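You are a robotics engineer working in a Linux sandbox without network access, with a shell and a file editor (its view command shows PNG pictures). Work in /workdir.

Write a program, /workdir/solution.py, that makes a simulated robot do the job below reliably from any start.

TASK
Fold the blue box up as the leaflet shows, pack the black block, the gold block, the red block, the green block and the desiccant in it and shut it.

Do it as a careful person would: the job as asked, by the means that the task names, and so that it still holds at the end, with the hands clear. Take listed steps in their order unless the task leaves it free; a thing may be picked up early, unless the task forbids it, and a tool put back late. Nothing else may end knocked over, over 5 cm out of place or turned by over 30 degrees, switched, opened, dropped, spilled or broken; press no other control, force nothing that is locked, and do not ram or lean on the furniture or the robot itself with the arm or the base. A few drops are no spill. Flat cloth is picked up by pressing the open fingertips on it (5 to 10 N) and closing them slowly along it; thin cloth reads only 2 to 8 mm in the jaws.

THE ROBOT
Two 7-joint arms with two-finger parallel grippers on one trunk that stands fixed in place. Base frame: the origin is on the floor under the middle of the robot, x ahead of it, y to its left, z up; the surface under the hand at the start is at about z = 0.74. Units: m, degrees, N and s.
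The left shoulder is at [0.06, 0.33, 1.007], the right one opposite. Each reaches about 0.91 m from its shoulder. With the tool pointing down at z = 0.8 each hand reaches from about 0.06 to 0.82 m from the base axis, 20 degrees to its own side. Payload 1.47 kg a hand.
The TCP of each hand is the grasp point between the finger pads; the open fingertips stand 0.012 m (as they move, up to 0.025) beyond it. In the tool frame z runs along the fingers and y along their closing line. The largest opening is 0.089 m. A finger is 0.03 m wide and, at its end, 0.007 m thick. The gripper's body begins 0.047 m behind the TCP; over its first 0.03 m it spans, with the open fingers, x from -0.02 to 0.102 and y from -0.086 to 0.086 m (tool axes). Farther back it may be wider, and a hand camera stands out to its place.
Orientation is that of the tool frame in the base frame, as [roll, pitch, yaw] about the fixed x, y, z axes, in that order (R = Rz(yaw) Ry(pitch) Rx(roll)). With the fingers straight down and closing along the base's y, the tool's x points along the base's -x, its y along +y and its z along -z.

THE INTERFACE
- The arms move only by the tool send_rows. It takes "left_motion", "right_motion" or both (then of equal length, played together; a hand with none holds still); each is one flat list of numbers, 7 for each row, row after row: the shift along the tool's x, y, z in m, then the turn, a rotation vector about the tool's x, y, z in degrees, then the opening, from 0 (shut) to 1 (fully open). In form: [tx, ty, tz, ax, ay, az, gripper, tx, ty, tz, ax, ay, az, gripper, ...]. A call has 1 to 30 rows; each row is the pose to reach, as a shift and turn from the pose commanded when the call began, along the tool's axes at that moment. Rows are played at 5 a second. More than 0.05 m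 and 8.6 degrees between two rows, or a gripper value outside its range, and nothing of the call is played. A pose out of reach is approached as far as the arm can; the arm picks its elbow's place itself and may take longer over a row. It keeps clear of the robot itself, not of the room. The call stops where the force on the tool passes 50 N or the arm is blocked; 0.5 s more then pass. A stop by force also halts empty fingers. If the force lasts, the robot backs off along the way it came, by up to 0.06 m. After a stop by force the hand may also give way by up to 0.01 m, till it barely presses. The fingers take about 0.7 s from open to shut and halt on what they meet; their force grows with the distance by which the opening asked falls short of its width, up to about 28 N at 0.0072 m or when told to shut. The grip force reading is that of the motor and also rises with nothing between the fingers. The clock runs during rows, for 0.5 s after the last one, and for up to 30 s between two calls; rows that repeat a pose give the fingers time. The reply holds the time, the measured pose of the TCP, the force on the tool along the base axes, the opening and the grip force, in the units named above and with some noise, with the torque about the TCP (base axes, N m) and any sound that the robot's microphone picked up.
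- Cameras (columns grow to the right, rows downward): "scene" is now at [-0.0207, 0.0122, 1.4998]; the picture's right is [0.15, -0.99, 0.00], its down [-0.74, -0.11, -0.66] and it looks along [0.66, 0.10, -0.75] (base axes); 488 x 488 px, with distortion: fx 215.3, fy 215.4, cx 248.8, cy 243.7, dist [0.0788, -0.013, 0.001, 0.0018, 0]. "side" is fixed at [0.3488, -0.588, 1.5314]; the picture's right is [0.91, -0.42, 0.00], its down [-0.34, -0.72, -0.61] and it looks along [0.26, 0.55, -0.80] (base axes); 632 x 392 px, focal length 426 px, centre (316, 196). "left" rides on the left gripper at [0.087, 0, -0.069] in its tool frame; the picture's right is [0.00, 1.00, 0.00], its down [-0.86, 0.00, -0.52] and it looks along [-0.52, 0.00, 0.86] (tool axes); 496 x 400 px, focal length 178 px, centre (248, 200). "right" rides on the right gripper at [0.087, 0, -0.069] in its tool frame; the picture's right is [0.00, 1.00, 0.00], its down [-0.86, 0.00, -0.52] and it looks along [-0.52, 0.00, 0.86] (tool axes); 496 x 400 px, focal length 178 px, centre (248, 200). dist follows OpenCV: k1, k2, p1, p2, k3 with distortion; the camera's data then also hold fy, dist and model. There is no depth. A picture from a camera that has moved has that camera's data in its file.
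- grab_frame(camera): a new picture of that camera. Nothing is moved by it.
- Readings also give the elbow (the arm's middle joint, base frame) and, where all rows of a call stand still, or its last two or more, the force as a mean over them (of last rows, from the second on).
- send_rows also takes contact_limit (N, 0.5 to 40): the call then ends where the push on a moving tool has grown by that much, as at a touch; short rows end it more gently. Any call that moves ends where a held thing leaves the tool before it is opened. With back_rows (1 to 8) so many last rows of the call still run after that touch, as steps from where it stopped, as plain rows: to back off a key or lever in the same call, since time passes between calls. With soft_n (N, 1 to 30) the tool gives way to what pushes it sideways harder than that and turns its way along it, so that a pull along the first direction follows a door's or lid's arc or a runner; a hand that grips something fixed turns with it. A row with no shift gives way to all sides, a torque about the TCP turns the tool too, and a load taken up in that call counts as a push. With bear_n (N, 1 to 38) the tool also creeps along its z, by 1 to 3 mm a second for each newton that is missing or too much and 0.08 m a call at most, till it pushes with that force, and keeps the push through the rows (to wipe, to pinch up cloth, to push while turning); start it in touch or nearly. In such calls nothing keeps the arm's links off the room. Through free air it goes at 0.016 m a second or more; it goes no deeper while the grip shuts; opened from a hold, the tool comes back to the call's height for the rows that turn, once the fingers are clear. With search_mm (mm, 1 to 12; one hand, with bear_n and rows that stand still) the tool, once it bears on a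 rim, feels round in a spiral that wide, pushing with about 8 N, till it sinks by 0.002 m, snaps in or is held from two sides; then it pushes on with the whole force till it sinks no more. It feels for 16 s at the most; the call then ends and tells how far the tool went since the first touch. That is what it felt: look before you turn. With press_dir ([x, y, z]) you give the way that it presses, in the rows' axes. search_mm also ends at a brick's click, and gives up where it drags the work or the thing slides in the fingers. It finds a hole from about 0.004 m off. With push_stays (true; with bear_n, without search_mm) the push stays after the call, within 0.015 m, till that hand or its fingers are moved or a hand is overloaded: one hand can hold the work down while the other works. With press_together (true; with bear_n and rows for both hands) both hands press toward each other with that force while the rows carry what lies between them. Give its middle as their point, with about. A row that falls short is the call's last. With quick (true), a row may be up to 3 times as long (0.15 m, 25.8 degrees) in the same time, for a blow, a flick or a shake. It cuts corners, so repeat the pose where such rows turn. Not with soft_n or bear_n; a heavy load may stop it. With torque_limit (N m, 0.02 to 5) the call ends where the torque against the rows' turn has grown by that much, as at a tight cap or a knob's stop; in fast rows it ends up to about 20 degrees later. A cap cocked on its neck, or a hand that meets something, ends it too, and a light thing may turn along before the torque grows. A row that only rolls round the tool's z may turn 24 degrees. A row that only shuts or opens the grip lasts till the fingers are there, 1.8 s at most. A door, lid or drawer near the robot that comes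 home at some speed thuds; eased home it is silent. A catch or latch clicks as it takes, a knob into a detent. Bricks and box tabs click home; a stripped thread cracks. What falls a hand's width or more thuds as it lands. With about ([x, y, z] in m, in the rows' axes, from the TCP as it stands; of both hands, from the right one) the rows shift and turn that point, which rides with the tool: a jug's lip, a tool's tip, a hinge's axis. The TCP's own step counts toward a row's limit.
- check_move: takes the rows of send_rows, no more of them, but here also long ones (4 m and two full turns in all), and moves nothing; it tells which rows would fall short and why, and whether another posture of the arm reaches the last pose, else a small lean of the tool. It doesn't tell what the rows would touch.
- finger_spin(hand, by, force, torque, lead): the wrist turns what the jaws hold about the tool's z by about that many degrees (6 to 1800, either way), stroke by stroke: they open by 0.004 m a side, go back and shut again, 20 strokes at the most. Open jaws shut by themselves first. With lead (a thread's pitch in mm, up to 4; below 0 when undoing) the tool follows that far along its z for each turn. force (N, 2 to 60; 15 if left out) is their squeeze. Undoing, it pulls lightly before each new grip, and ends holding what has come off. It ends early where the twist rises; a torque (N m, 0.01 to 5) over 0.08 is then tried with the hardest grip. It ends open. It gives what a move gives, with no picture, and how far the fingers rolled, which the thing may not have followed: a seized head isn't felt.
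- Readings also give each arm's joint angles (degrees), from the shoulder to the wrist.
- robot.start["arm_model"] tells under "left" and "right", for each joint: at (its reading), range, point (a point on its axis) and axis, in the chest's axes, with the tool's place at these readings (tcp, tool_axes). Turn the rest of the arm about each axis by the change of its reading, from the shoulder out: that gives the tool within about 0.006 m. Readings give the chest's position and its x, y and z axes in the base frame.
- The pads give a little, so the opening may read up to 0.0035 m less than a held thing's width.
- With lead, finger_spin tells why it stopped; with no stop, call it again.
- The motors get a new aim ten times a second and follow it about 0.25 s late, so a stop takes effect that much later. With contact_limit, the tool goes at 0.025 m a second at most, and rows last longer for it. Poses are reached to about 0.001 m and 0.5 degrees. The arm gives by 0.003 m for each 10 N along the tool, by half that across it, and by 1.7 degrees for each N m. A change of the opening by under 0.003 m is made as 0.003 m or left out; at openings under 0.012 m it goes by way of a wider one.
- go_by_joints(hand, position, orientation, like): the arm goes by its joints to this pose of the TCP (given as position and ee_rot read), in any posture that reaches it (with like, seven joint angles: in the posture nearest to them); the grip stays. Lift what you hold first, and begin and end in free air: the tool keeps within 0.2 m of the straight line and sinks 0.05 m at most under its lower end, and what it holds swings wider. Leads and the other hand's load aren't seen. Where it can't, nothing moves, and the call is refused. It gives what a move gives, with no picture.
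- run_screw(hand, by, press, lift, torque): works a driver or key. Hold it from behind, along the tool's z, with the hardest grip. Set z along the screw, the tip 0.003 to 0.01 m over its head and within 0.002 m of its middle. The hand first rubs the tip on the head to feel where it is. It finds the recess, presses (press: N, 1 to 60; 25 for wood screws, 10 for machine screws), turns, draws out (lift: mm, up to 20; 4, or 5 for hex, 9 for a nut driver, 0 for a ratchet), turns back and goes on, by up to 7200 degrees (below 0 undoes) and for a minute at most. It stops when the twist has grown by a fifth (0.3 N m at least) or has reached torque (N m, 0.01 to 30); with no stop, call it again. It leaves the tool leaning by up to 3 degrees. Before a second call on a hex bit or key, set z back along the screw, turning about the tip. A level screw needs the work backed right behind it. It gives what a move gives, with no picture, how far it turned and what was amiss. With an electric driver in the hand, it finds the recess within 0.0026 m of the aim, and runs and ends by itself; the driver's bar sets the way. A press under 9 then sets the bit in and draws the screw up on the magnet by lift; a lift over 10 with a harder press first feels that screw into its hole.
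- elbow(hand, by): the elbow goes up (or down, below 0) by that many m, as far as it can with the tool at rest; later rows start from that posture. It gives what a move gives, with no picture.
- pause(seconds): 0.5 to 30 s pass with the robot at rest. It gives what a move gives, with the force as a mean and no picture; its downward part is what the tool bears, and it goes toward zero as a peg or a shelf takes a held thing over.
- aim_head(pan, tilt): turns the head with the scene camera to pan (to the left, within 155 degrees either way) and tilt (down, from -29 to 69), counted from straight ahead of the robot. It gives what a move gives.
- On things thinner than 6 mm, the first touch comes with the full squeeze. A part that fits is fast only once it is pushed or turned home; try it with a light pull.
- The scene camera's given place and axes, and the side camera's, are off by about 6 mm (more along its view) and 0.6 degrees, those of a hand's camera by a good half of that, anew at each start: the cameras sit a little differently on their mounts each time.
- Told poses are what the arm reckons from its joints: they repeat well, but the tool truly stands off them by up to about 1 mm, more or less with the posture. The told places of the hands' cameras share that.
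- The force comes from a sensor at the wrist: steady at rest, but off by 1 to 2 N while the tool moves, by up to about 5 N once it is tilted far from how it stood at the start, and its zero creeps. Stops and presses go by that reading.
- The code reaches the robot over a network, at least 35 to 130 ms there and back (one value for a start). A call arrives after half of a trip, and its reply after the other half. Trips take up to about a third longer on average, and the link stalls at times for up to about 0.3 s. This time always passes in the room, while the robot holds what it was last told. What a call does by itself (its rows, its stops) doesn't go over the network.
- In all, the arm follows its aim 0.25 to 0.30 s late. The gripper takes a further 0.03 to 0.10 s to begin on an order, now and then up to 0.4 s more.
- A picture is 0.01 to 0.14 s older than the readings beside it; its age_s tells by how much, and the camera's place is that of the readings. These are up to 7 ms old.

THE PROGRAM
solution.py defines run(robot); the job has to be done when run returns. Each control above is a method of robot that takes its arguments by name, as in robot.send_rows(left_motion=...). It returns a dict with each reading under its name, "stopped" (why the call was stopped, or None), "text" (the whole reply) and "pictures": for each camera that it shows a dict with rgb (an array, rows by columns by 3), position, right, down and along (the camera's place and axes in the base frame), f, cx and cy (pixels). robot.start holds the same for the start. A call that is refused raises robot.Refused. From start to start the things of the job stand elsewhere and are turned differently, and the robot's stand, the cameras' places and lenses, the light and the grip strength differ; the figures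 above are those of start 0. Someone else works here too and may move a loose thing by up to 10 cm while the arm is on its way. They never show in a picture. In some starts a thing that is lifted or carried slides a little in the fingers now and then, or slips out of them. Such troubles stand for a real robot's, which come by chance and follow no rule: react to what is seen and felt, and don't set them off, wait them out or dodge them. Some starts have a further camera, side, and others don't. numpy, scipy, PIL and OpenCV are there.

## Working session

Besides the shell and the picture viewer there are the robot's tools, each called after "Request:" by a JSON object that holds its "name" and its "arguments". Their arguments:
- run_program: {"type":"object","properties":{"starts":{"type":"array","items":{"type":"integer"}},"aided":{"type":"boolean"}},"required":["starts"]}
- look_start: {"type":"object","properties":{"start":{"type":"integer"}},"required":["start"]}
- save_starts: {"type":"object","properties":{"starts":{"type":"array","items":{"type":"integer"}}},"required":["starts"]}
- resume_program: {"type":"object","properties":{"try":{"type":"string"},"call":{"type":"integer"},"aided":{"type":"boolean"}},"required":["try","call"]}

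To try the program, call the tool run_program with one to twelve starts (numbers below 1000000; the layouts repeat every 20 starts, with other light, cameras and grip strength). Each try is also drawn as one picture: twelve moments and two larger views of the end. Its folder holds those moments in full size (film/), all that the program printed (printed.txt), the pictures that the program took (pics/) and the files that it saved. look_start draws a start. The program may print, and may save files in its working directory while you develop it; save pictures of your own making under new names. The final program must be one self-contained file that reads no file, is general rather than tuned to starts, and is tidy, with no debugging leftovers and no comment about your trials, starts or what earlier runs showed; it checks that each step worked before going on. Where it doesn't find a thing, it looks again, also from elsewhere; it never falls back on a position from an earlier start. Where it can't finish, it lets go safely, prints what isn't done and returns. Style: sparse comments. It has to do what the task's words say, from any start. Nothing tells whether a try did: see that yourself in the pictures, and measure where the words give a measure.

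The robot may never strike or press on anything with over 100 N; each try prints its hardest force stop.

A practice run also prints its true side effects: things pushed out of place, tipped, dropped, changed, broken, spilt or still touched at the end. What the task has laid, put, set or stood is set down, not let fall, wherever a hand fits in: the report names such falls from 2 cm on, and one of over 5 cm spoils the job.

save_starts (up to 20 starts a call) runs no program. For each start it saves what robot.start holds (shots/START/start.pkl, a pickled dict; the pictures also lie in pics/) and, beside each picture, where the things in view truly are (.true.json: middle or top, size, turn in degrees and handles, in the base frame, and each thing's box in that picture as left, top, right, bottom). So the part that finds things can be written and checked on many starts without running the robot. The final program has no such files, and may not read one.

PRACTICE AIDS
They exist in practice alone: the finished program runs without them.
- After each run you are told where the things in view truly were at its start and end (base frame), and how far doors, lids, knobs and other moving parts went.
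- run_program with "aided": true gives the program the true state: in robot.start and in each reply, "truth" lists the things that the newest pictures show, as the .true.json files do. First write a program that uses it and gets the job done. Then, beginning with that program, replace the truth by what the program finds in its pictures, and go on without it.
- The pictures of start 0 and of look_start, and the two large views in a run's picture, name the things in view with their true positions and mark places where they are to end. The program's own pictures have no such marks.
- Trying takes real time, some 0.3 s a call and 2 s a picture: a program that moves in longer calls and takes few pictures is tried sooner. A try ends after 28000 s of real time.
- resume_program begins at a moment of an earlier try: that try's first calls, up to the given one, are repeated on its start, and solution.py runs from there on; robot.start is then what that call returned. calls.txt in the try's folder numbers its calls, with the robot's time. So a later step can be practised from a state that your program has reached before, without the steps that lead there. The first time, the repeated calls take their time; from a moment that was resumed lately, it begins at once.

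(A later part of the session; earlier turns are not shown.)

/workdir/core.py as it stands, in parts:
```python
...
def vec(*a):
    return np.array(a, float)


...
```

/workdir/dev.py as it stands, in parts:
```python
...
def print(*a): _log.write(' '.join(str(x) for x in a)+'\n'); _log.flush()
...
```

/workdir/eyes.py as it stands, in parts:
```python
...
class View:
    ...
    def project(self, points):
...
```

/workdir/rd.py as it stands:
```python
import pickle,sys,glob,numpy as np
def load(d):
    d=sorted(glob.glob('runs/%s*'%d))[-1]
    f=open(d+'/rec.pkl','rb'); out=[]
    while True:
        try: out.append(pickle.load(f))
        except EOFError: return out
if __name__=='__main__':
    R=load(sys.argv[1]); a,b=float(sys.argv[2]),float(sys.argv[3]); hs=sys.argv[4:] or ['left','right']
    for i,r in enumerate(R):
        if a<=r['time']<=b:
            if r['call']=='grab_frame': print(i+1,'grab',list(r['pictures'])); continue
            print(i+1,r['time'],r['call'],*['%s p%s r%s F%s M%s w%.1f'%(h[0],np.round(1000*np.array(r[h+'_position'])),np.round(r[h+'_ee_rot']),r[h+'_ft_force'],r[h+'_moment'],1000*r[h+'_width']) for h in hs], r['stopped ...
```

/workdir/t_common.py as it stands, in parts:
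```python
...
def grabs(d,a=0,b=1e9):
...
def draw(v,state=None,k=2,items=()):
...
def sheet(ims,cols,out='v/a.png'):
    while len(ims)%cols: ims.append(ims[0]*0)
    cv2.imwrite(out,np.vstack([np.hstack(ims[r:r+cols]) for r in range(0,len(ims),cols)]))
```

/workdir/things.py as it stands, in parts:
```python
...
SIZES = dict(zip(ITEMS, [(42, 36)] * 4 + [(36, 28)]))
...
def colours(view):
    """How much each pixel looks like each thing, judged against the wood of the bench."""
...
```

```bash
cd /workdir && cat > t4.py <<'E'
from t_common import *
ims=[]
def crop(v,n,k=2,r=100,cls=True):
    t=v.T[n]; p=vec(*t['centre'])*1000-Z*SIZES[n][1]/2
    K=colours(v)[n]; c=np.int32(v.project(p+Z*25)); x0,y0=np.clip(c[0]-r,0,496-2*r),np.clip(c[1]-r,0,400-2*r)
    a=draw(v,None,k,[(n,p,t['yaw'])])[y0*k:(y0+2*r)*k,x0*k:(x0+2*r)*k]
    return [a,cv2.resize(cv2.cvtColor((K[y0:y0+2*r,x0:x0+2*r]*255).astype('u1'),cv2.COLOR_GRAY2BGR),None,fx=k,fy=k)]
if __name__=='__main__':
    G=grabs('058_start2',724,857)
    print([v.t for v in G][-6:])
    ims+=crop(G[0],'green block')+crop(G[0],'gold block')
    d=[v for v in G if v.t>848]
    ims+=crop(d[0],'desiccant')+crop(d[1],'desiccant')
    ims+=crop(grabs('058_start11',625,630)[0],'gold block')+crop(grabs('058_start13',714,720)[0],'gold block')
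    sheet(ims,4)
E
python3 t4.py
```

```text
[833.4, 839.1, 844.5, 844.5, 851.6, 853.0]
```

View /workdir/v/a.png

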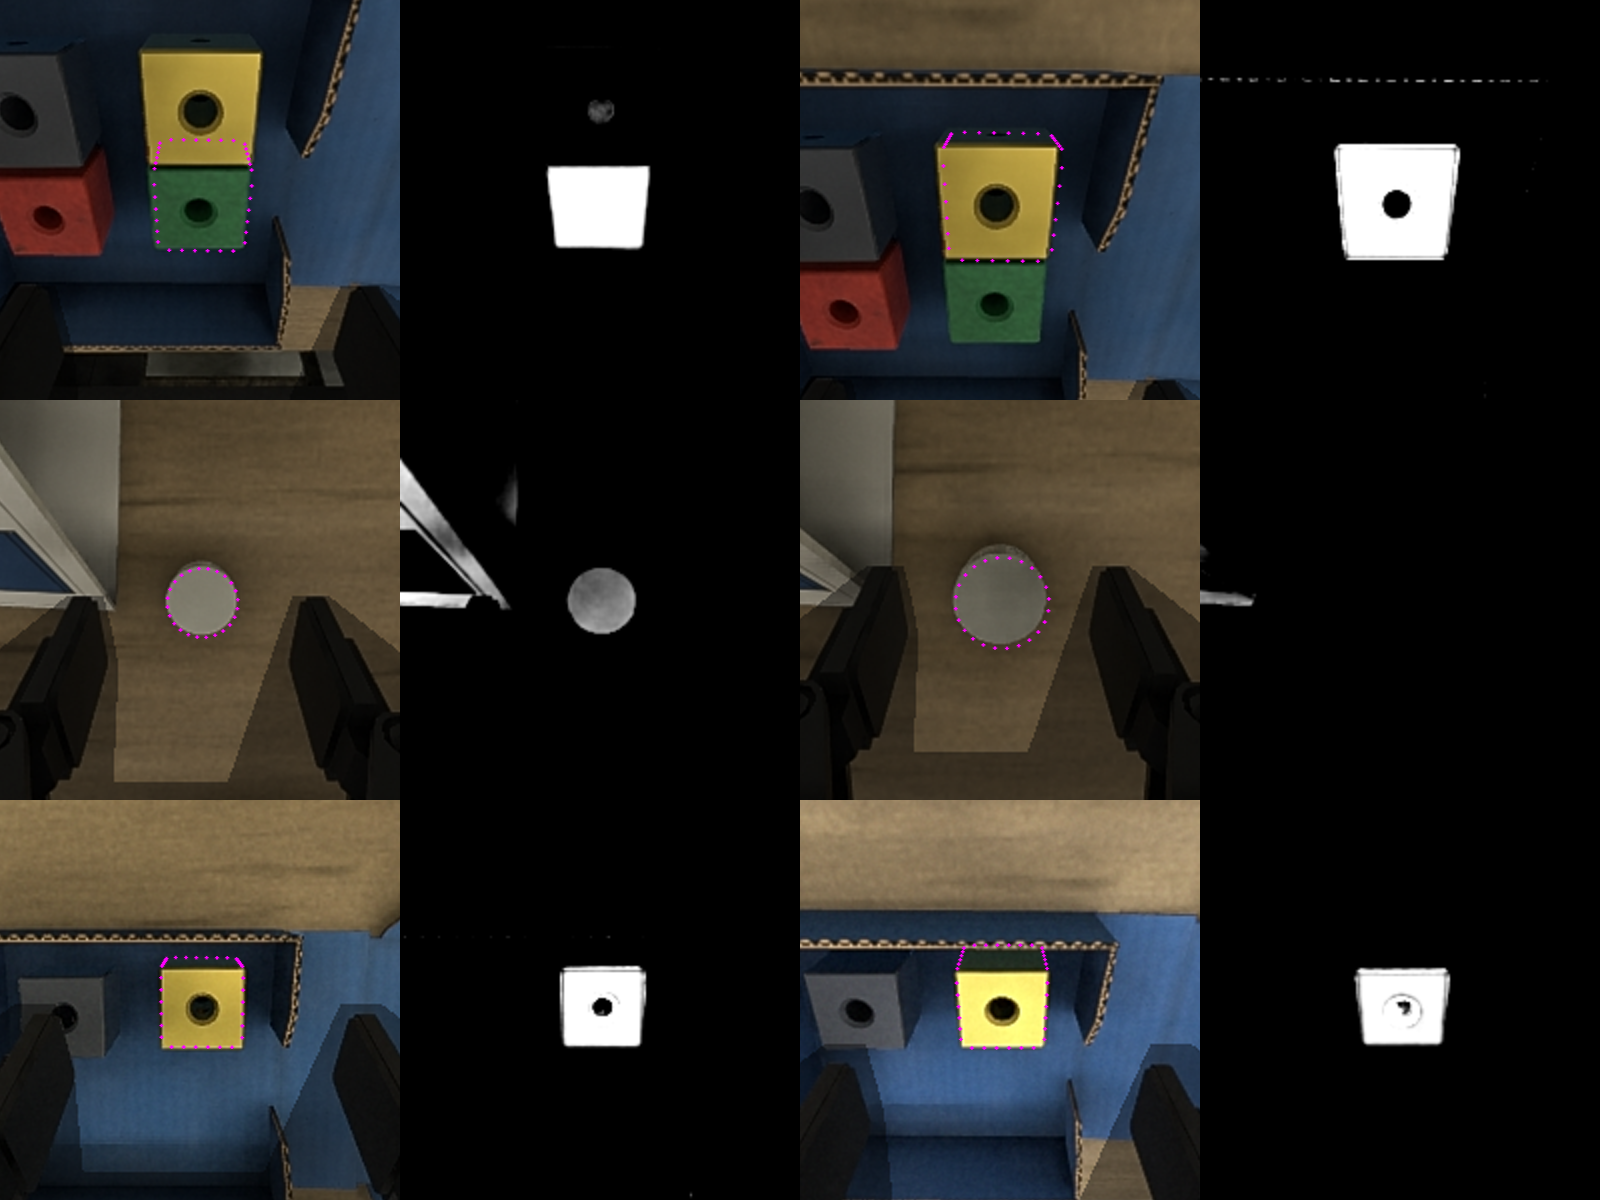

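```bash
cd /workdir && wc -l *.py && cat core.py
```

```text
   273 core.py
    39 dev.py
   249 eyes.py
   277 fold.py
   124 job.py
    21 kin.py
    13 lay.py
    98 lib0.py
   127 lid.py
   181 lid2.py
    74 main.py
    14 mont.py
    80 pack.py
   192 pack2.py
    13 rd.py
    28 rect.py
    19 sm.py
  1545 solution.py
    24 st.py
   238 steps.py
    12 t1.py
    29 t2.py
    21 t3.py
    15 t4.py
    15 t5.py
    13 t6.py
    33 t_common.py
    18 t_plan.py
   136 things.py
  3921 total
"""Folds the blue roll-end box from its flat blank, packs it and shuts it.

Lengths are in mm. Most places are given in the box's frame: the origin is under the middle of its
base, u (x) runs across it away from the robot, v (y) toward its front wall, and z up from the bench.
"""
import re
from contextlib import suppress

import numpy as np
import cv2
from scipy.optimize import least_squares
from scipy.spatial.transform import Rotation as Rot

HANDS = ('left', 'right')
OTHER = {'left': 'right', 'right': 'left'}
OWN = {'left': 1, 'right': -1}
X, Y, Z = np.eye(3)
STROKE = 88.8


class Mishap(Exception):
    """A step went wrong and may be tried again."""


class Failed(Exception):
    """The job can't be finished."""


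def vec(*a):
    return np.array(a, float)


def cos(a):
    return np.cos(np.radians(a))


def sin(a):
    return np.sin(np.radians(a))


def bearing(p):
    return np.degrees(np.arctan2(p[1], p[0]))


def wrap(a, period=360.):
    return (a + period / 2) % period - period / 2


def turn(axis, deg):
    return Rot.from_rotvec(np.radians(deg) * np.asarray(axis, float)).as_matrix()


# ---------------------------------------------------------------- the hands

def tool(cam, lean=0., toward=0.):
    """Fingers down, camera at azimuth cam, wrist leaning toward an azimuth."""
    return turn(vec(-sin(toward), cos(toward), 0), lean) @ turn(Z, cam) @ np.diag([1., -1, -1])


def tip_length(g):
    """How far the fingertips stand beyond the TCP at an opening."""
    return np.sqrt(52.5 ** 2 - (44.4 * g - 9.7) ** 2) - 27.4


def pad(point, R, g, side):
    """Way point that puts the end of the pad on the given side at a point."""
    y = R[:, 1] * np.sign(R[:, 1] @ side)
    return np.asarray(point, float) - y * g * STROKE / 2, R, g


def hand_points(width):
    """Points on the outline of a hand, in the tool's axes from its tip."""
    s = np.arange(0, 80, 5.)
    out = width / 2 + np.interp(s, (0, 18, 22, 40, 46, 52, 61), (6.7, 6.7, 12.5, 13, 20, 30, 38))
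    points = [(x, side * y, -d) for d, y in zip(s, out) for side in (-1, 1) for x in (-15, -5, 5, 15)]
    points += [(x, side * width / 2, 0) for side in (-1, 1) for x in (-15, 0, 15)]
    for d in np.arange(60, 260, 12.):
        a, b = np.interp(d, (60, 90, 160), (22, 24, 48)), np.interp(d, (60, 90, 110), (45, 58, 48))
        points += [(a * np.clip(1.2 * cos(t), -1, 1), b * sin(t), -d) for t in range(0, 360, 30)]
    points += [(x, y, -d) for x in (72, 87, 102) for y in (-16, 0, 16) for d in (70, 85, 102)]
    points += [(x, 0, -d) for x, d in ((65, 105), (55, 120), (45, 135))]
    return np.array(points, float)


class Arms:
    """Moves the fingertips through way points (tip, axes, opening) in a movable frame."""

    def __init__(self, robot):
        self.robot, self.last = robot, robot.start
        self.origin, self.axes = np.zeros(3), np.eye(3)
        self.aim = {h: self.measured(h) for h in HANDS}
        self.grip = {h: min(1., self.width(h) / STROKE) for h in HANDS}
        self.zero = {h: np.zeros(3) for h in HANDS}
        chest, axes = np.array(self.last['chest position']), np.array(self.last['chest axes'])
        self.shoulder = {h: 1000 * (chest + axes.T @ self.last['arm_model'][h]['point'][0]) for h in HANDS}

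    def call(self, name, **args):
        try:
            reply = getattr(self.robot, name)(**args)
        except self.robot.Refused as refusal:
            raise Mishap(str(refusal))
        self.last = {**self.last, **reply}
        return reply  #D

    def measured(self, h):
        return (1000 * np.array(self.last[h + '_position']),
                Rot.from_euler('xyz', self.last[h + '_ee_rot'], degrees=True).as_matrix())

    def width(self, h):
        return 1000 * self.last[h + '_width']

    def force(self, h):
        return self.axes.T @ (np.array(self.last[h + '_ft_force']) - self.zero[h])

    def tare(self, *hands):
        """In free air: take the pose as read for the pose commanded, and zero the force."""
        for h in hands:
            self.aim[h] = self.measured(h)
            self.zero[h] = np.array(self.last[h + '_ft_force'])

    def inside(self, point):
        return self.axes.T @ (point - self.origin)

    def local(self, p, R, g):
        return self.inside(p + R[:, 2] * tip_length(g)), self.axes.T @ R, g

    def way(self, h, measured=False):
        return self.local(*self.measured(h) if measured else self.aim[h], self.grip[h])

    def tip(self, h):
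        return self.way(h, True)[0]

    def bodies(self, h):
        """A hand's fingers, body and camera and its forearm, as clouds of points in the base frame."""
        p, R = self.measured(h)
        shape = hand_points(self.width(h) + 4)
        points = (shape * (1.15, 1.15, 1) + Z * tip_length(self.width(h) / STROKE)) @ R.T + p
        wrist, ball = p - 247 * R[:, 2], 55 * np.r_[np.eye(3), -np.eye(3)]
        arm = [c + ball for c in np.linspace(wrist, 1000 * np.array(self.last[h + '_elbow']), 6)]
        return [points[shape[:, 2] > -62], points[(shape[:, 2] <= -60) & (shape[:, 0] < 50)], points[shape[:, 0] > 40], np.vstack(arm)]

    def stretch(self, h, way, frame=None):
        """How far the arm is from being stretched out at a way point."""
        origin, axes = frame or (self.origin, self.axes)
        z = axes @ way[1][:, 2]
        wrist = origin + axes @ way[0] - z * (247 + tip_length(way[2])) - self.shoulder[h]
        return 640 - np.hypot(np.linalg.norm(np.cross(wrist, z), axis=-1) - 76, wrist @ z)

    def poses(self, ways, step, twist):
        paths = {}
        for h, points in ways.items():
            path = [self.way(h)]
            for w in [points] if isinstance(points, tuple) else points:
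                w = [old if new is None else new for new, old in zip(tuple(w) + (None, None), path[-1])]
                path.append((np.asarray(w[0], float), w[1], w[2]))
            paths[h] = path
        count = max(map(len, paths.values()))
        out = {h: [] for h in paths}
        for i in range(1, count):
            legs = {h: (p[min(i - 1, len(p) - 1)], p[min(i, len(p) - 1)]) for h, p in paths.items()}
            spin = {h: Rot.from_matrix(a[1].T @ b[1]).as_rotvec() for h, (a, b) in legs.items()}
            n = max(max(np.linalg.norm(b[0] - a[0]) / step, np.degrees(np.linalg.norm(spin[h])) / twist,
                        abs(b[2] - a[2]) / 0.25) for h, (a, b) in legs.items())
            if n < 1e-3 and i < count - 1:
                continue
            n = max(1, int(np.ceil(n - 1e-6)))
            for h, (a, b) in legs.items():
                for t in np.arange(1, n + 1) / n:
                    R = a[1] @ Rot.from_rotvec(spin[h] * t).as_matrix()
                    g = a[2] + (b[2] - a[2]) * t
                    p = a[0] + (b[0] - a[0]) * t - R[:, 2] * tip_length(g)
                    out[h].append((self.origin + self.axes @ p, self.axes @ R, g))
        return out

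    def rows(self, h, poses):
        p0, R0 = self.aim[h]
        return [float(x) for p, R, g in poses for x in
                (*R0.T @ (p - p0) / 1000, *Rot.from_matrix(R0.T @ R).as_rotvec(degrees=True), np.clip(g, 0, 1))]

    def go(self, step=35., twist=8., rest=0, carrying=False, slack=4., contact_limit=None, **ways):
        """Plays the ways of one hand or both; a stop, or falling short by more than slack, is a mishap."""
        poses = {h: p + p[-1:] * rest for h, p in self.poses(ways, step, twist).items()}
        while any(poses.values()):
            part = {h: p[:24] for h, p in poses.items()}
            self.call('send_rows', **{h + '_motion': self.rows(h, p) for h, p in part.items()},
                      **{'contact_limit': contact_limit} if contact_limit else {})
            stop = self.last['stopped']
            row = re.search(r'row (\d+)', stop or '')
            for h, p in part.items():
                played = min(int(row.group(1)) if row else 24, len(p))
                short = re.search(h + r' hand out of reach.*', self.last['text'])
                self.aim[h] = self.measured(h) if stop or short else p[-1][:2]
                self.grip[h] = p[played - 1][2]
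                poses[h] = poses[h][played:] or (p[-1:] if stop else [])
            if stop and (carrying or 'held thing' not in stop):
                raise Mishap(stop)
            if 1000 * max(map(float, re.findall(r'short by ([\d.]+) m', self.last['text'])), default=0) > slack:
                raise Mishap('a hand fell short of its aim')

    def shift(self, h, by, g=None, **args):
        self.go(**{h: (self.way(h)[0] + by, None, g)}, **args)

    def wait(self, seconds=0.5):
        self.call('pause', seconds=seconds)

    def posture(self, h, R):
        """The tool's tilt, and the camera's azimuth in the base frame as the wrist has to count it."""
        tilt = Rot.align_vectors([-R[:, 2]], [Z])[0]
        cam = bearing(self.axes @ tilt.inv().as_matrix() @ R[:, 0])
        return np.append(tilt.as_rotvec(), wrap(cam + 25 * OWN[h]) - 25 * OWN[h])

    def swing(self, h, R):
        """Orientations on the way to R that turn the camera round as the wrist allows."""
        ends = self.posture(h, self.way(h)[1]), self.posture(h, R)
        return [Rot.from_rotvec(e[:3]).as_matrix() @ self.axes.T @ tool(e[3]) for e in np.linspace(*ends, 5)[1:]]

    def wound(self, h):
        """Whether the shoulder is bent the way in which its first joint ends before the arm is stretched."""
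        q = self.last[h + '_joint angles']
        return q[1] < 0 and (abs(q[0]) > 50 or q[1] < -8) or abs(q[4]) > 130

    def unwind(self, h):
        side, height = OWN[h], max(self.measured(h)[0][2], self.origin[2] + 220)
        cam = np.clip(self.posture(h, self.way(h)[1])[3], -90, 90)
        spot = vec(*(self.shoulder[h] + vec(440, side * 30, 0))[:2], height)
        p, R = self.way(h)[0], self.swing(h, self.axes.T @ tool(cam))
        p, goal = vec(*p[:2], height - self.origin[2]), self.inside(spot)
        self.go(**{h: [(p,)] + [(p + (goal - p) * (i + 1) / 4, Q) for i, Q in enumerate(R)]}, step=45, slack=300)
        self.call('go_by_joints', hand=h, position=list((spot + vec(70, 0, -30)) / 1000),
                  orientation=[180., 0., float(cam)], like=[-4., 12., 0., 105., 0., 62., float(side * cam - 4)])
        self.tare(h)

    def travel(self, height=130., far=(), **goals):
        """Takes hands up, over and to a point above their goals, keeping them apart while they turn."""
        self.go(**{h: (vec(*self.way(h)[0][:2], max(self.way(h)[0][2], height)),) for h in HANDS}, step=45, slack=60)
        goals = {h: goals.get(h, self.way(h)) for h in HANDS}
        for h in HANDS:
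            if self.wound(h) and (h in far or self.stretch(h, goals[h]) < 150):
                self.unwind(h)
        middle = sum(g[0][1] for g in goals.values()) / 2
        ways = {}
        for h in HANDS:
            a, (b, R, g) = self.way(h)[0], goals[h]
            b = vec(*b[:2], max(b[2], height))
            c, d = (vec(p[0], middle + OWN[h] * max(OWN[h] * (p[1] - middle), 140), p[2]) for p in (a, b))
            ways[h] = [(c,)] + [(c + (d - c) * (i + 1) / 4, Q, g) for i, Q in enumerate(self.swing(h, R))] + [(b,)]
        self.go(**ways, step=45, twist=8.4, rest=1, slack=60)
        self.tare(*HANDS)

    def lower(self, h, way, **args):
        """Goes to a way point, slowly over the last stretch."""
        p = self.way(h)[0]
        gap = np.linalg.norm(way[0] - p)
        near = [(way[0] + (p - way[0]) * d / gap,) + tuple(way[1:]) for d in (36, 16, 6) if d < gap]
        self.go(**{h: near + [way]}, rest=1, **args)

    def press(self, h, point, R, force=25., bias=(0, 0, 0), g=0.):
        """Bears down on the card at a point, with no sideways drag but bias."""
        point = np.asarray(point, float) + Z * (15 * abs(R[2, 0]) + 5 * abs(R[2, 1]))
        self.lower(h, (point + Z * 8, R, g))
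        self.tare(h)
        self.go(**{h: (point - Z * 2, R, g)}, step=5, rest=1)
        for goal in (0.6 * force,) + (force,) * 5:
            f = self.force(h) + np.asarray(bias) * goal / force
            more = goal - f[2]
            drag = f * (1 + max(more, 0) / max(f[2], 8.))
            if goal == force and abs(more) < 2.5 and np.hypot(*f[:2]) < 2.5:
                break
            self.shift(h, vec(*np.clip(0.7 * drag[:2], -8, 8), -np.clip(more / 2.2, -5, 5)), rest=1)

    def release(self, h, up=90):
        self.go(**{h: (self.tip(h) + Z * 2,)}, step=4)
        self.shift(h, Z * up, slack=30)
```

```bash
cd /workdir && cat eyes.py
```

```text
# ---------------------------------------------------------------- the blank as a hinged model

SIDE = {1: 'far', -1: 'near'}
END = {1: 'front', -1: 'back'}


def blank():
    """Each panel's parent and flat outline, which begins with its crease. u runs across, v to the front."""
    strip = lambda a, b, root, end: [(-root, a), (root, a), (end, b), (-end, b)]
    panels = {'base': (None, strip(-86.5, 86.5, 81.5, 81.5)),
              'front wall': ('base', strip(86.5, 136, 82, 82)),
              'wall top': ('front wall', strip(136, 143, 82, 82)),
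              'inner wall': ('wall top', strip(143, 190.5, 78.5, 76)),
              'back wall': ('base', strip(-86.5, -135.5, 81.5, 81.5)),
              'lid': ('back wall', strip(-135.5, -298.5, 77.5, 77.5)),
              'flap': ('lid', strip(-298.5, -340, 73, 61))}
    for s, side in SIDE.items():
        for name, parent, outline in (
                (' side', 'base', [(81.5, -83.5), (81.5, 84.5), (129.5, 84.5), (129.5, -83.5)]),
                (' front ear', side + ' side', [(84.5, 84.5), (128.5, 84.5), (128.5, 124), (118, 144), (84.5, 144)]),
                (' back ear', side + ' side', [(84.5, -83.5), (128.5, -83.5), (128.5, -119), (118.5, -139), (84.5, -139)]),
                (' wing', 'lid', [(77.5, -141), (77.5, -291), (118.5, -276), (118.5, -185), (106, -162), (92, -149)])):
            panels[side + name] = parent, [(s * u, v) for u, v in outline]
    return panels


class Panel:
    def __init__(self, parent, outline):
        self.parent = parent
        self.corners = np.c_[outline, np.full(len(outline), 1.5)]
        self.edges = np.roll(self.corners, -1, 0) - self.corners
        normals = np.cross(self.edges, Z) / np.linalg.norm(self.edges, axis=1)[:, None]
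        self.normals = normals * np.sign(normals[0] @ (self.corners[0] - self.corners.mean(0)))
        self.limits = (self.normals * self.corners).sum(1)
        self.axis = np.cross(Z, self.normals[0])
        rim = [(c + e * t, n) for c, e, n in zip(self.corners, self.edges, self.normals)
               for t in np.linspace(0, 1, int(np.linalg.norm(e) / 6) + 2)[1:-1]]
        self.rim, self.outward = np.array(rim).transpose(1, 0, 2)

    def holds(self, points):
        return (points @ self.normals.T <= self.limits).all(1)


PANELS = {name: Panel(*shape) for name, shape in blank().items()}
for _panel in PANELS.values():
    _panel.cut = ~np.any([p.holds(_panel.rim + 3.5 * _panel.outward) for p in PANELS.values()], 0)


def frames(state):
    """Turn and shift that take each panel from the flat blank to where it is."""
    out = {'base': (turn(Z, state['yaw']), vec(state['x'], state['y'], state['z']))}
    for name, panel in PANELS.items():
        if panel.parent:
            (R, t), Q = out[panel.parent], turn(panel.axis, state[name])
            out[name] = R @ Q, t + R @ (panel.corners[0] - Q @ panel.corners[0])
    return out


def hits(poses, eye, points, beyond):
    """Which rays from the eye pass through a panel before the points, or at all."""
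    met = np.zeros(len(points), bool)
    for name, (R, t) in poses.items():
        normals, limits = np.r_[PANELS[name].normals, [Z, -Z]], np.r_[PANELS[name].limits, 3, 0]
        rate = (points - eye) @ R @ normals.T + 1e-9
        k = (limits - normals @ ((eye - t) @ R)) / rate
        enter, leave = np.where(rate < 0, k, 0).max(1), np.where(rate > 0, k, np.inf).min(1)
        met |= (enter < leave) & (beyond | ((1 - enter) * np.linalg.norm(points - eye, axis=1) > 4))
    return met


class View:
    """A picture with its camera; fix is the camera's shift (mm) and turn (degrees) on its mount."""

    def __init__(self, name, picture, width=0., fix=np.zeros(6), wood=None):
        self.name, self.fix, self.wood, self.kinds = name, fix, wood, None
        self.rgb = cv2.GaussianBlur(picture['rgb'].astype(np.float32), (0, 0), 0.6)
        self.told = 1000 * np.array(picture['position']), np.array([picture[k] for k in ('right', 'down', 'along')]).T
        self.f, self.centre = vec(picture['f'], picture.get('fy', picture['f'])), vec(picture['cx'], picture['cy'])
        self.dist = picture.get('dist')
        red, _, blue = self.rgb.transpose(2, 0, 1)
        self.tone = blue - red
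        self.blue = np.clip((self.tone / (blue + red + 20) - 0.12) / 0.12, 0, 1)
        self.free = np.ones(red.shape, np.float32)
        if name in HANDS:
            hand = (hand_points(width + 2) + Z * tip_length(width / STROKE) - vec(87, 0, -69)) @ CAMERA_AXES
            finger = (hand[:, 2] > 20) & (hand_points(0)[:, 2] > -62)
            for side in (-1, 1):
                part = hand[finger & (side * hand[:, 0] > 0)]
                hull = cv2.convexHull((part[:, :2] / part[:, 2:] * self.f + self.centre).astype(np.int32))
                cv2.fillConvexPoly(self.free, hull, 0)
            self.free[int(self.centre[1] + 0.66 * self.f[1]):] = 0
        self.free = cv2.erode(self.free, np.ones((9, 9)), borderValue=0)

    def hide(self, points):
        """Leaves out the part of the picture that a convex body covers."""
        p, R = self.pose()
        points = points[(points - p) @ R[:, 2] > 15]
        if len(points) > 2:
            cv2.fillConvexPoly(self.free, cv2.convexHull(np.int32(self.project(points))), 0)

    def pose(self):
        p, R = self.told
        return p + R @ self.fix[:3], R @ Rot.from_rotvec(self.fix[3:], degrees=True).as_matrix()

    def project(self, points):
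        p, R = self.pose()
        c = (points - p) @ R
        xy = c[..., :2] / np.maximum(c[..., 2:], 1.)
        if self.dist is not None:
            k1, k2, p1, p2, k3 = self.dist
            xy = np.clip(xy, -1.7, 1.7)
            r2 = (xy ** 2).sum(-1, keepdims=True)
            xy = xy * (1 + r2 * (k1 + r2 * (k2 + r2 * k3)) + 2 * (xy @ vec(p2, p1))[..., None]) + r2 * vec(p2, p1)
        return xy * self.f + self.centre - 0.5

    @staticmethod
    def read(image, pixels):
        flat = np.clip(pixels, -9, 9999).astype(np.float32).reshape(len(pixels), -1, 2)
        return cv2.remap(image, flat, None, cv2.INTER_LINEAR).reshape(pixels.shape[:-1] + image.shape[2:])

    def across(self, points, along, outward):
        """Pixels of edge points and the directions that lead out of the edge there."""
        at = self.project(points)
        tangent = self.project(points + along) - at
        normal = tangent[:, ::-1] * (1, -1) / (np.linalg.norm(tangent, axis=1, keepdims=True) + 1e-9)
        return at, normal * np.sign(((self.project(points + outward) - at) * normal).sum(1, keepdims=True))

    def find_edges(self, image, at, normal, reach):
        """Offsets (pixels) to where the image falls most steeply, and how steeply."""
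        steps = np.arange(-reach - 1.5, reach + 1.6, 0.5)
        line = at[:, None] + normal[:, None] * steps[:, None]
        profile = self.read(image, line)
        fall = (profile[:, :-4] - profile[:, 4:]) * (self.read(self.free, line[:, 2:-2]) > 0.9)
        i = 1 + (fall * (1 - 0.35 * (steps[2:-2] / reach) ** 2))[:, 1:-1].argmax(1)
        a, b, c = (fall[np.arange(len(i)), i + k] for k in (-1, 0, 1))
        offset = steps[i + 2] + 0.5 * np.clip(0.5 * (c - a) / np.maximum(2 * b - a - c, 1e-3), -1, 1)
        return offset, b * (np.minimum(a, c) > 0)


CAMERA_AXES = np.array([[0, 1, 0], [-0.857, 0, -0.515], [-0.515, 0, 0.857]]).T


def outline(view, state, names=PANELS):
    """Points where a blue face should end in a view: panel, flat point, pixel, direction out."""
    poses, eye = frames(state), view.pose()[0]
    parts = []
    for name in names:
        panel, (R, t) = PANELS[name], poses[name]
        seen_from = (eye - t) @ R - panel.rim
        seen_from /= np.linalg.norm(seen_from, axis=1, keepdims=True)
        flat = panel.rim + 1.5 * np.sign(seen_from[:, 2:]) * Z
        cut = panel.cut & ((seen_from * panel.outward).sum(1) > 0.45)
        parts.append((np.full(len(flat), list(PANELS).index(name)), flat, flat @ R.T + t, panel.outward @ R.T,
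                      np.cross(panel.outward, Z) @ R.T, cut, abs(seen_from[:, 2])))
    index, flat, points, outward, along, cut, facing = map(np.concatenate, zip(*parts))
    at, normal = view.across(points, along, outward)
    bare = ~hits(poses, eye, points + outward * (3.5 / np.maximum(facing, 0.3))[:, None], True)
    keep = (bare | cut) & (facing > 0.12) & ~hits(poses, eye, points, False) & (view.read(view.free, at) > 0.9)
    return index[keep], flat[keep], at[keep], normal[keep]


def fit(views, state, loose, calibrate=False, reaches=(9, 5, 3, 2)):
    """Fits the values named in loose (with their spreads) to the edges in the views."""
    names = list(loose)
    cameras = sorted({v.name for v in views}) if calibrate else []
    spread = np.r_[[loose[n] for n in names], np.tile([4, 4, 4, 0.4, 0.4, 0.4], len(cameras))]
    prior = np.r_[[state[n] for n in names], np.zeros(6 * len(cameras))]

    def apply(x):
        values = prior + spread * x
        for v in views:
            if v.name in cameras:
                v.fix = values[len(names) + 6 * cameras.index(v.name):][:6]
        return {**state, **dict(zip(names, values))}

    def offsets(x):
        R, t = map(np.array, zip(*frames(apply(x)).values()))
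        for v, i, flat, goal, normal in matches:
            points = np.einsum('nij,nj->ni', R[i], flat) + t[i]
            yield v, points, ((v.project(points) - goal) * normal).sum(1)

    def misfit(x, scale):
        off = np.concatenate([part[2] for part in offsets(x)])
        return np.r_[x, np.sign(off) * scale * np.sqrt(np.log1p((off / scale) ** 2))]

    x = np.zeros(len(prior))
    for reach in reaches:
        matches, count = [], 0
        now = apply(x)
        for v in views:
            i, flat, at, normal = outline(v, now)
            if len(i):
                offset, fall = v.find_edges(v.tone, at, normal, reach)
                goal = at + normal * offset[:, None]
                good = (fall > 16) & (v.read(v.blue, goal - 2 * normal) > 0.5)
                matches.append((v, i[good], flat[good], goal[good], normal[good]))
                count += len(i)
        if sum(len(m[1]) for m in matches) < 25:
            return state, 0.
        result = least_squares(misfit, x, args=(0.25 * reach,), max_nfev=12)
        x = result.x
    close = np.concatenate([abs(off) < np.maximum(0.9, 1.3 * v.f[0] / np.linalg.norm(p - v.told[0], axis=1)) for v, p, off in offsets(x)])
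    return apply(x), close.sum() / count


GRID = np.stack(np.meshgrid(np.arange(100, 1050, 4.), np.arange(-800, 800, 4.), 0., indexing='ij'), -1)[:, :, 0]


def search(views, state, yaws):
    """Where on the table the box, folded as in state, covers the most blue."""
    maps = []
    for v in views:
        pixels = v.project(GRID + Z * (state['z'] + 3))
        maps.append(v.read((v.blue - 0.4 * (v.tone < -25)) * v.free, pixels))
    best = (0., state)
    for yaw in yaws:
        score = 0.
        for v, seen in zip(views, maps):
            eye, shade = v.pose()[0], np.zeros((201, 201), np.float32)
            for name, (R, t) in frames({**state, 'yaw': yaw}).items():
                rays = PANELS[name].corners @ R.T + t - eye
                ground = eye + rays * (state['z'] + 3 - eye[2]) / np.minimum(rays[:, 2:], -20)
                cv2.fillConvexPoly(shade, np.int32((ground[:, 1::-1] - (state['y'], state['x'])) / 4 + 100.5), 1)
            score = score + cv2.filter2D(seen, -1, shade, borderType=cv2.BORDER_CONSTANT)
        cell = np.unravel_index(score.argmax(), score.shape)
        if score[cell] > best[0]:
            best = score[cell], {**state, 'x': GRID[cell][0], 'y': GRID[cell][1], 'yaw': yaw}
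    return best[1], 16 * best[0]


def scan(views, state, name):
    """Turns a crease to where the edges of its panel, and of those on it, show best."""
    names = [name]
    for child, panel in PANELS.items():
        if panel.parent in names:
            names.append(child)

    def support(angle):
        score = 0.
        for v in views:
            _, _, at, normal = outline(v, {**state, name: angle}, names)
            if len(at):
                fall = v.find_edges(v.tone, at, normal, 2)[1]
                score += (np.clip(fall / 30, 0, 1) * v.read(v.blue, at - 3 * normal) - 0.25).sum()
        return score

    return {**state, name: max(np.arange(-30 if 'ear' in name else -6, 126, 1. if 'lid' in names else 3.), key=support)}
```

```bash
cd /workdir && cat things.py job.py
```

```text
# ---------------------------------------------------------------- the bench and the things on it

ITEMS = ('black block', 'gold block', 'red block', 'green block', 'desiccant')
SIZES = dict(zip(ITEMS, [(42, 36)] * 4 + [(36, 28)]))


def ramp(x, low, high):
    return np.clip((x - low) / (high - low), 0, 1)


def colours(view):
    """How much each pixel looks like each thing, judged against the wood of the bench."""
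    if not view.kinds:
        red, g, blue = np.log((view.rgb + 8) / (view.wood + 8)).astype(np.float32).transpose(2, 0, 1)
        r, b = red - g, blue - g
        grey = ramp(b, 0.5, 0.38) * ramp(abs(r + 0.12), 0.3, 0.18)
        view.kinds = {'black block': grey * ramp(g, 0.3, 0.1) * ramp(b, 0.16, 0.25),
                      'gold block': ramp(b, -0.1, -0.35) * ramp(abs(r - 0.05), 0.35, 0.2),
                      'red block': ramp(r, 0.25, 0.6) * ramp(b, -0.3, -0.15),
                      'green block': ramp(r, -0.25, -0.6) * ramp(b, 0.2, 0),
                      'desiccant': grey * ramp(g, 0.15, 0.4) * ramp(b, 0.08, 0.18),
                      'wood': ramp(np.hypot(r, b), 0.17, 0.1)}
    return view.kinds


def plan_view(view, image, z):
    """An image as it falls on a level plane, and where the view sees that plane."""
    pixels = view.project(GRID + Z * z)
    seen = view.read(view.free, pixels)
    return view.read(image, pixels) * seen, seen


def disc(radius, hole=-1):
    distance = 4 * np.hypot(*np.mgrid[-16:17, -16:17])
    inside = np.float32((distance <= radius) & (distance > hole))
    return inside / inside.sum()


def candidates(views, name, z, near):
    """Places where a patch of a thing's colour and size stands free on the bench or in the box."""
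    width, height = SIZES[name]
    sums = np.zeros((3,) + GRID.shape[:2], np.float32)
    for v in views:
        kinds = colours(v)
        alike, seen = plan_view(v, kinds[name], z + height)
        sums += alike, plan_view(v, np.maximum(kinds['wood'], v.blue), z + height)[0], seen
    blur = lambda image, kernel: cv2.filter2D(image, -1, kernel)
    top, around = (blur(sums[0], k) / (blur(sums[2], k) + 0.2) for k in (disc(width / 2 - 2), disc(width + 14, width)))
    ground = blur(sums[1], disc(60, 36)) / (blur(sums[2], disc(60, 36)) + 0.2)
    score = (top - around) * ramp(ground, 0.1, 0.4) * (abs(GRID - near - vec(140, -50, 0)) < (340, 520, 1e4)).all(2)
    found = []
    while len(found) < 3 and score.max() > 0.2:
        cell = np.unravel_index(score.argmax(), score.shape)
        found.append(GRID[cell] + Z * z)
        score[np.linalg.norm(GRID - GRID[cell], axis=2) < 40] = 0
    return found


def rim(name, eye):
    """Points on a thing's outline as seen from the eye, with the directions along and out of it."""
    width, height = SIZES[name]
    if name == 'desiccant':
        out = np.array([(cos(a), sin(a), 0) for a in range(0, 360, 15)])
        return out * width / 2 + Z * height, np.cross(Z, out), out
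    half, points = vec(width - 1.4, width - 1.4, height - 0.6) / 2, []
    faces = [s * axis for axis in (X, Y, Z) for s in (1, -1)]
    lit = [f[2] > 0 if name == 'black block' else (eye - Z * half - f * half) @ f > 0 for f in faces]
    for f, a in zip(faces, lit):
        for g, b in zip(faces, lit):
            if a and not b and f @ g == 0:
                points += [((Z + f + g + np.cross(f, g) * t) * half, np.cross(f, g), f + g) for t in np.linspace(-0.75, 0.75, 6)]
    return np.array(points).transpose(1, 0, 2)


def fit_item(views, name, place, yaw, reaches=(8, 4, 2.5), spread=(15, 15, 0.01, 25)):
    """Fits a thing's outline; gives its foot, its turn and the share of the outline that shows."""
    prior, x = np.r_[place, yaw], np.zeros(4)
    near = min(np.linalg.norm(v.told[0] - place) / v.f[0] for v in views)

    def misfit(x, scale):
        now = prior + x * spread
        off = np.concatenate([((v.project(points @ turn(Z, now[3]).T + now[:3]) - goal) * normal).sum(1)
                              for v, points, goal, normal in matches])
        return np.r_[x, np.sign(off) * scale * np.sqrt(np.log1p((off / scale) ** 2))]

    for reach in reaches:
        now, matches, count = prior + x * spread, [], 0
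        R = turn(Z, now[3])
        for v in views:
            points, along, out = rim(name, (v.pose()[0] - now[:3]) @ R)
            at, normal = v.across(points @ R.T + now[:3], along @ R.T, out @ R.T)
            offset, fall = v.find_edges(colours(v)[name], at, normal, reach)
            good = fall > 0.35
            matches.append((v, points[good], (at + normal * offset[:, None])[good], normal[good]))
            count += (v.read(v.free, at) > 0.9).sum()
        if sum(len(m[1]) for m in matches) < 10:
            return place, yaw, 0.
        result = least_squares(misfit, x, args=(0.3 * reach,), max_nfev=10)
        x = result.x
    now = prior + x * spread
    return now[:3], wrap(now[3], 90), (abs(misfit(x, 99)[4:]) < max(1.2, 1.7 / near)).sum() / max(count, 24)


def find_item(views, name, levels, near):
    """A thing's foot, on one of the levels, its turn and the share of its outline that shows."""
    fits = [fit_item(views, name, place, yaw) for z in levels for place in candidates(views, name, z, near)
            for yaw in ((0,) if name == 'desiccant' else (0, 30, 60))]
    return max(fits, key=lambda f: f[2], default=(None, 0, 0.))


class Bench:
    """The free top of the bench: its near edge, what bounds it behind, and the room round each place."""

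    def __init__(self, views, state, items):
        wood = np.max([plan_view(v, cv2.erode(colours(v)['wood'], np.ones((2, 2))), state['z'])[0] for v in views], 0) > 0.5
        xs, self.ys = GRID[:, 0, 0], GRID[0, :, 1]
        flat = (GRID.reshape(-1, 3) - vec(state['x'], state['y'], 0)) @ turn(Z, state['yaw'])
        card = np.any([p.holds(flat) for p in PANELS.values()], 0).reshape(wood.shape)
        card = cv2.dilate(np.uint8(card), np.ones((5, 5))) > 0
        solid = cv2.morphologyEx(np.uint8(wood), cv2.MORPH_OPEN, np.ones((3, 3))) > 0
        columns = (solid.sum(0) > 12) & (abs(self.ys - state['y']) < 550)
        self.edge = np.percentile(xs[solid.argmax(0)][columns], 25) - 4
        for place, _ in items.values():
            card |= np.linalg.norm(GRID - place * (1, 1, 0), axis=2) < 36
        top = cv2.morphologyEx(np.uint8(solid | card), cv2.MORPH_CLOSE, np.ones((7, 7))) > 0
        behind = ~top & (xs > self.edge + 200)[:, None]
        self.wall = np.where(columns & behind.any(0), xs[behind.argmax(0)], 2000.)
        self.map = wood | card | (xs < self.edge + 10)[:, None]
        self.map = cv2.morphologyEx(np.uint8(self.map), cv2.MORPH_OPEN, np.ones((2, 2)))
        self.map = 4 * (cv2.distanceTransform(self.map, cv2.DIST_L2, 5) - cv2.distanceTransform(1 - self.map, cv2.DIST_L2, 5))

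    def room(self, points):
        """Distance from points to the nearest thing lying on the bench, other than the things to pack."""
        return View.read(self.map, (points[..., 1::-1] - GRID[0, 0, 1::-1]) / 4)


# ---------------------------------------------------------------- keeping track of the box

class Job(Arms):
    def __init__(self, robot):
        super().__init__(robot)
        self.box = {**dict.fromkeys(PANELS, 0.), 'x': 480., 'y': 0., 'z': 740., 'yaw': 0.}
        self.fix, self.wood, self.items = {}, {}, {}
        self.bench, self.worked = None, set()
        self.adopt(self.box)

    def adopt(self, box):
        self.box = box
        self.axes, self.origin = frames(box)['base']

    def look(self, *cameras):
        views = []
        for name in cameras or HANDS:
            self.call('grab_frame', camera=name)
            views.append(View(name, self.last['pictures'][name], self.width(name) if name in HANDS else 0.,
                              self.fix.get(name, np.zeros(6)), self.wood.get(name)))
            for h in set(HANDS) - {name}:
                for body in self.bodies(h):
                    views[-1].hide(body)
        return views

    def top(self):
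        """A height at which the hands pass over the box."""
        return max(130., 35 + max((PANELS[n].corners @ R.T + t)[:, 2].max() for n, (R, t) in frames(self.box).items()) - self.box['z'])

    def hover(self, height=170., u=0., cams=None):
        goals = {}
        for h, v in zip(HANDS, (120, -180)):
            cam = self.posture(h, self.way(h)[1])[3] if cams is None else -OWN[h] * cams
            goals[h] = vec(u, v, max(height, self.top())), self.axes.T @ tool(cam), self.grip[h] if cams is None else 0.
        self.travel(self.top(), **goals)

    def survey(self):
        """Finds the blank, calibrates the hands' cameras on it, and maps the bench."""
        views = [View(n, p, self.width(n) if n in HANDS else 0.) for n, p in self.last['pictures'].items() if n != 'side']
        for pan in (0, 35, -35, None):
            box, area = search(views, self.box, np.arange(-60, 61, 3.))
            if area > 60000:
                break
            if pan is None:
                raise Failed('the blank is not in sight')
            self.call('aim_head', pan=pan, tilt=50)
            views += self.look('scene')
        self.adopt({**box, 'yaw': 0., 'y': box['y'] + 70 * (1 - cos(box['yaw']))})
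        for h in HANDS:
            self.unwind(h)
        for _ in range(3):
            views = []
            for height, u, cams in ((220, 70, 165), (200, 50, 90), (150, 10, 0)):
                self.hover(height, u, cams)
                views += self.look()
            box, share = fit(views, search(views, box, box['yaw'] + np.arange(-30, 31, 3.))[0], dict(x=20, y=20, z=1, yaw=5), True)
            self.adopt(box)
            self.note('survey %.2f' % share, *[fm(v.fix) for v in views[:2]])  #D
            if share > 0.85:
                break
        else:
            raise Failed("the blank doesn't show its whole outline")
        for h in HANDS:
            own = [v for v in views if v.name == h]
            ring = np.vstack([v.read(v.rgb, at + 9 * normal) for v in own for _, _, at, normal in [outline(v, box)]])
            self.fix[h], self.wood[h] = own[0].fix, np.median(ring[ring[:, 0] / (ring[:, 2] + 1) >= np.median(ring[:, 0] / (ring[:, 2] + 1))], 0)
            for v in own:
                v.wood = self.wood[h]
        self.spot(views, ITEMS)
        self.bench = Bench(views, box, self.items)

    def spot(self, views, names, levels=(0,)):
        """Notes where the things are that show well enough in the views."""
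        for name in names:
            place, yaw, share = find_item(views, name, self.box['z'] + vec(*levels), self.origin)
            self.note_item(name, place, yaw, share)  #D
            if share > 0.5:
                self.items[name] = place, yaw
            else:
                self.items.pop(name, None)

    def locate(self, *creases):
        """Measures where the box is and how the creases named stand; True if it was found where expected."""
        views = self.look()
        self.worked |= set(creases)
        loose = {**dict(x=10, y=10, yaw=3), **dict.fromkeys(sorted(self.worked), 3)}
        best = (self.box, 0.)
        for lost in (False, True):
            box = search(views, self.box, self.box['yaw'] + np.arange(-32, 33, 4.))[0] if lost else self.box
            box = fit(views, box, dict(x=10, y=10, yaw=3), reaches=(12, 6, 3))[0]
            for name in creases:
                box = scan(views, box, name)
            best = max(best, fit(views, box, loose, reaches=(6, 3, 2)), key=lambda f: f[1])
            if best[1] > 0.7:
                break
        self.note_box(*best)  #D
        if best[1] < 0.55:
            raise Mishap('the box is not as expected')
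        moved = np.hypot(best[0]['x'] - self.box['x'], best[0]['y'] - self.box['y'])
        self.adopt(best[0])
        return moved < 12

    def confirm(self):
        if not self.locate():
            raise Mishap('the box has been moved')

    def review(self, *creases):
        """Looks at the box from above, and from other places if that doesn't show it."""
        for place in ((170, 0), (260, 30, 0), (300, 60, 70), (340, -60, 0)):
            try:
                self.hover(*place)
                return self.locate(*creases)
            except Mishap:
                creases = tuple(n for n in PANELS if n in self.worked and (n in creases or place[0] > 280))
        raise Failed('the box is not in sight')

    def station(self, holder, spot, R, force, worker, start, bias=(0, 0, 0)):
        """Puts one hand down on the base to hold it, and the other above where it is to begin."""
        self.travel(self.top(), (worker,), **{holder: (vec(*spot, 0), R, 0.), worker: start})
        self.confirm()
        self.press(holder, (*spot, 3), R, force, bias)
        self.locate()
```

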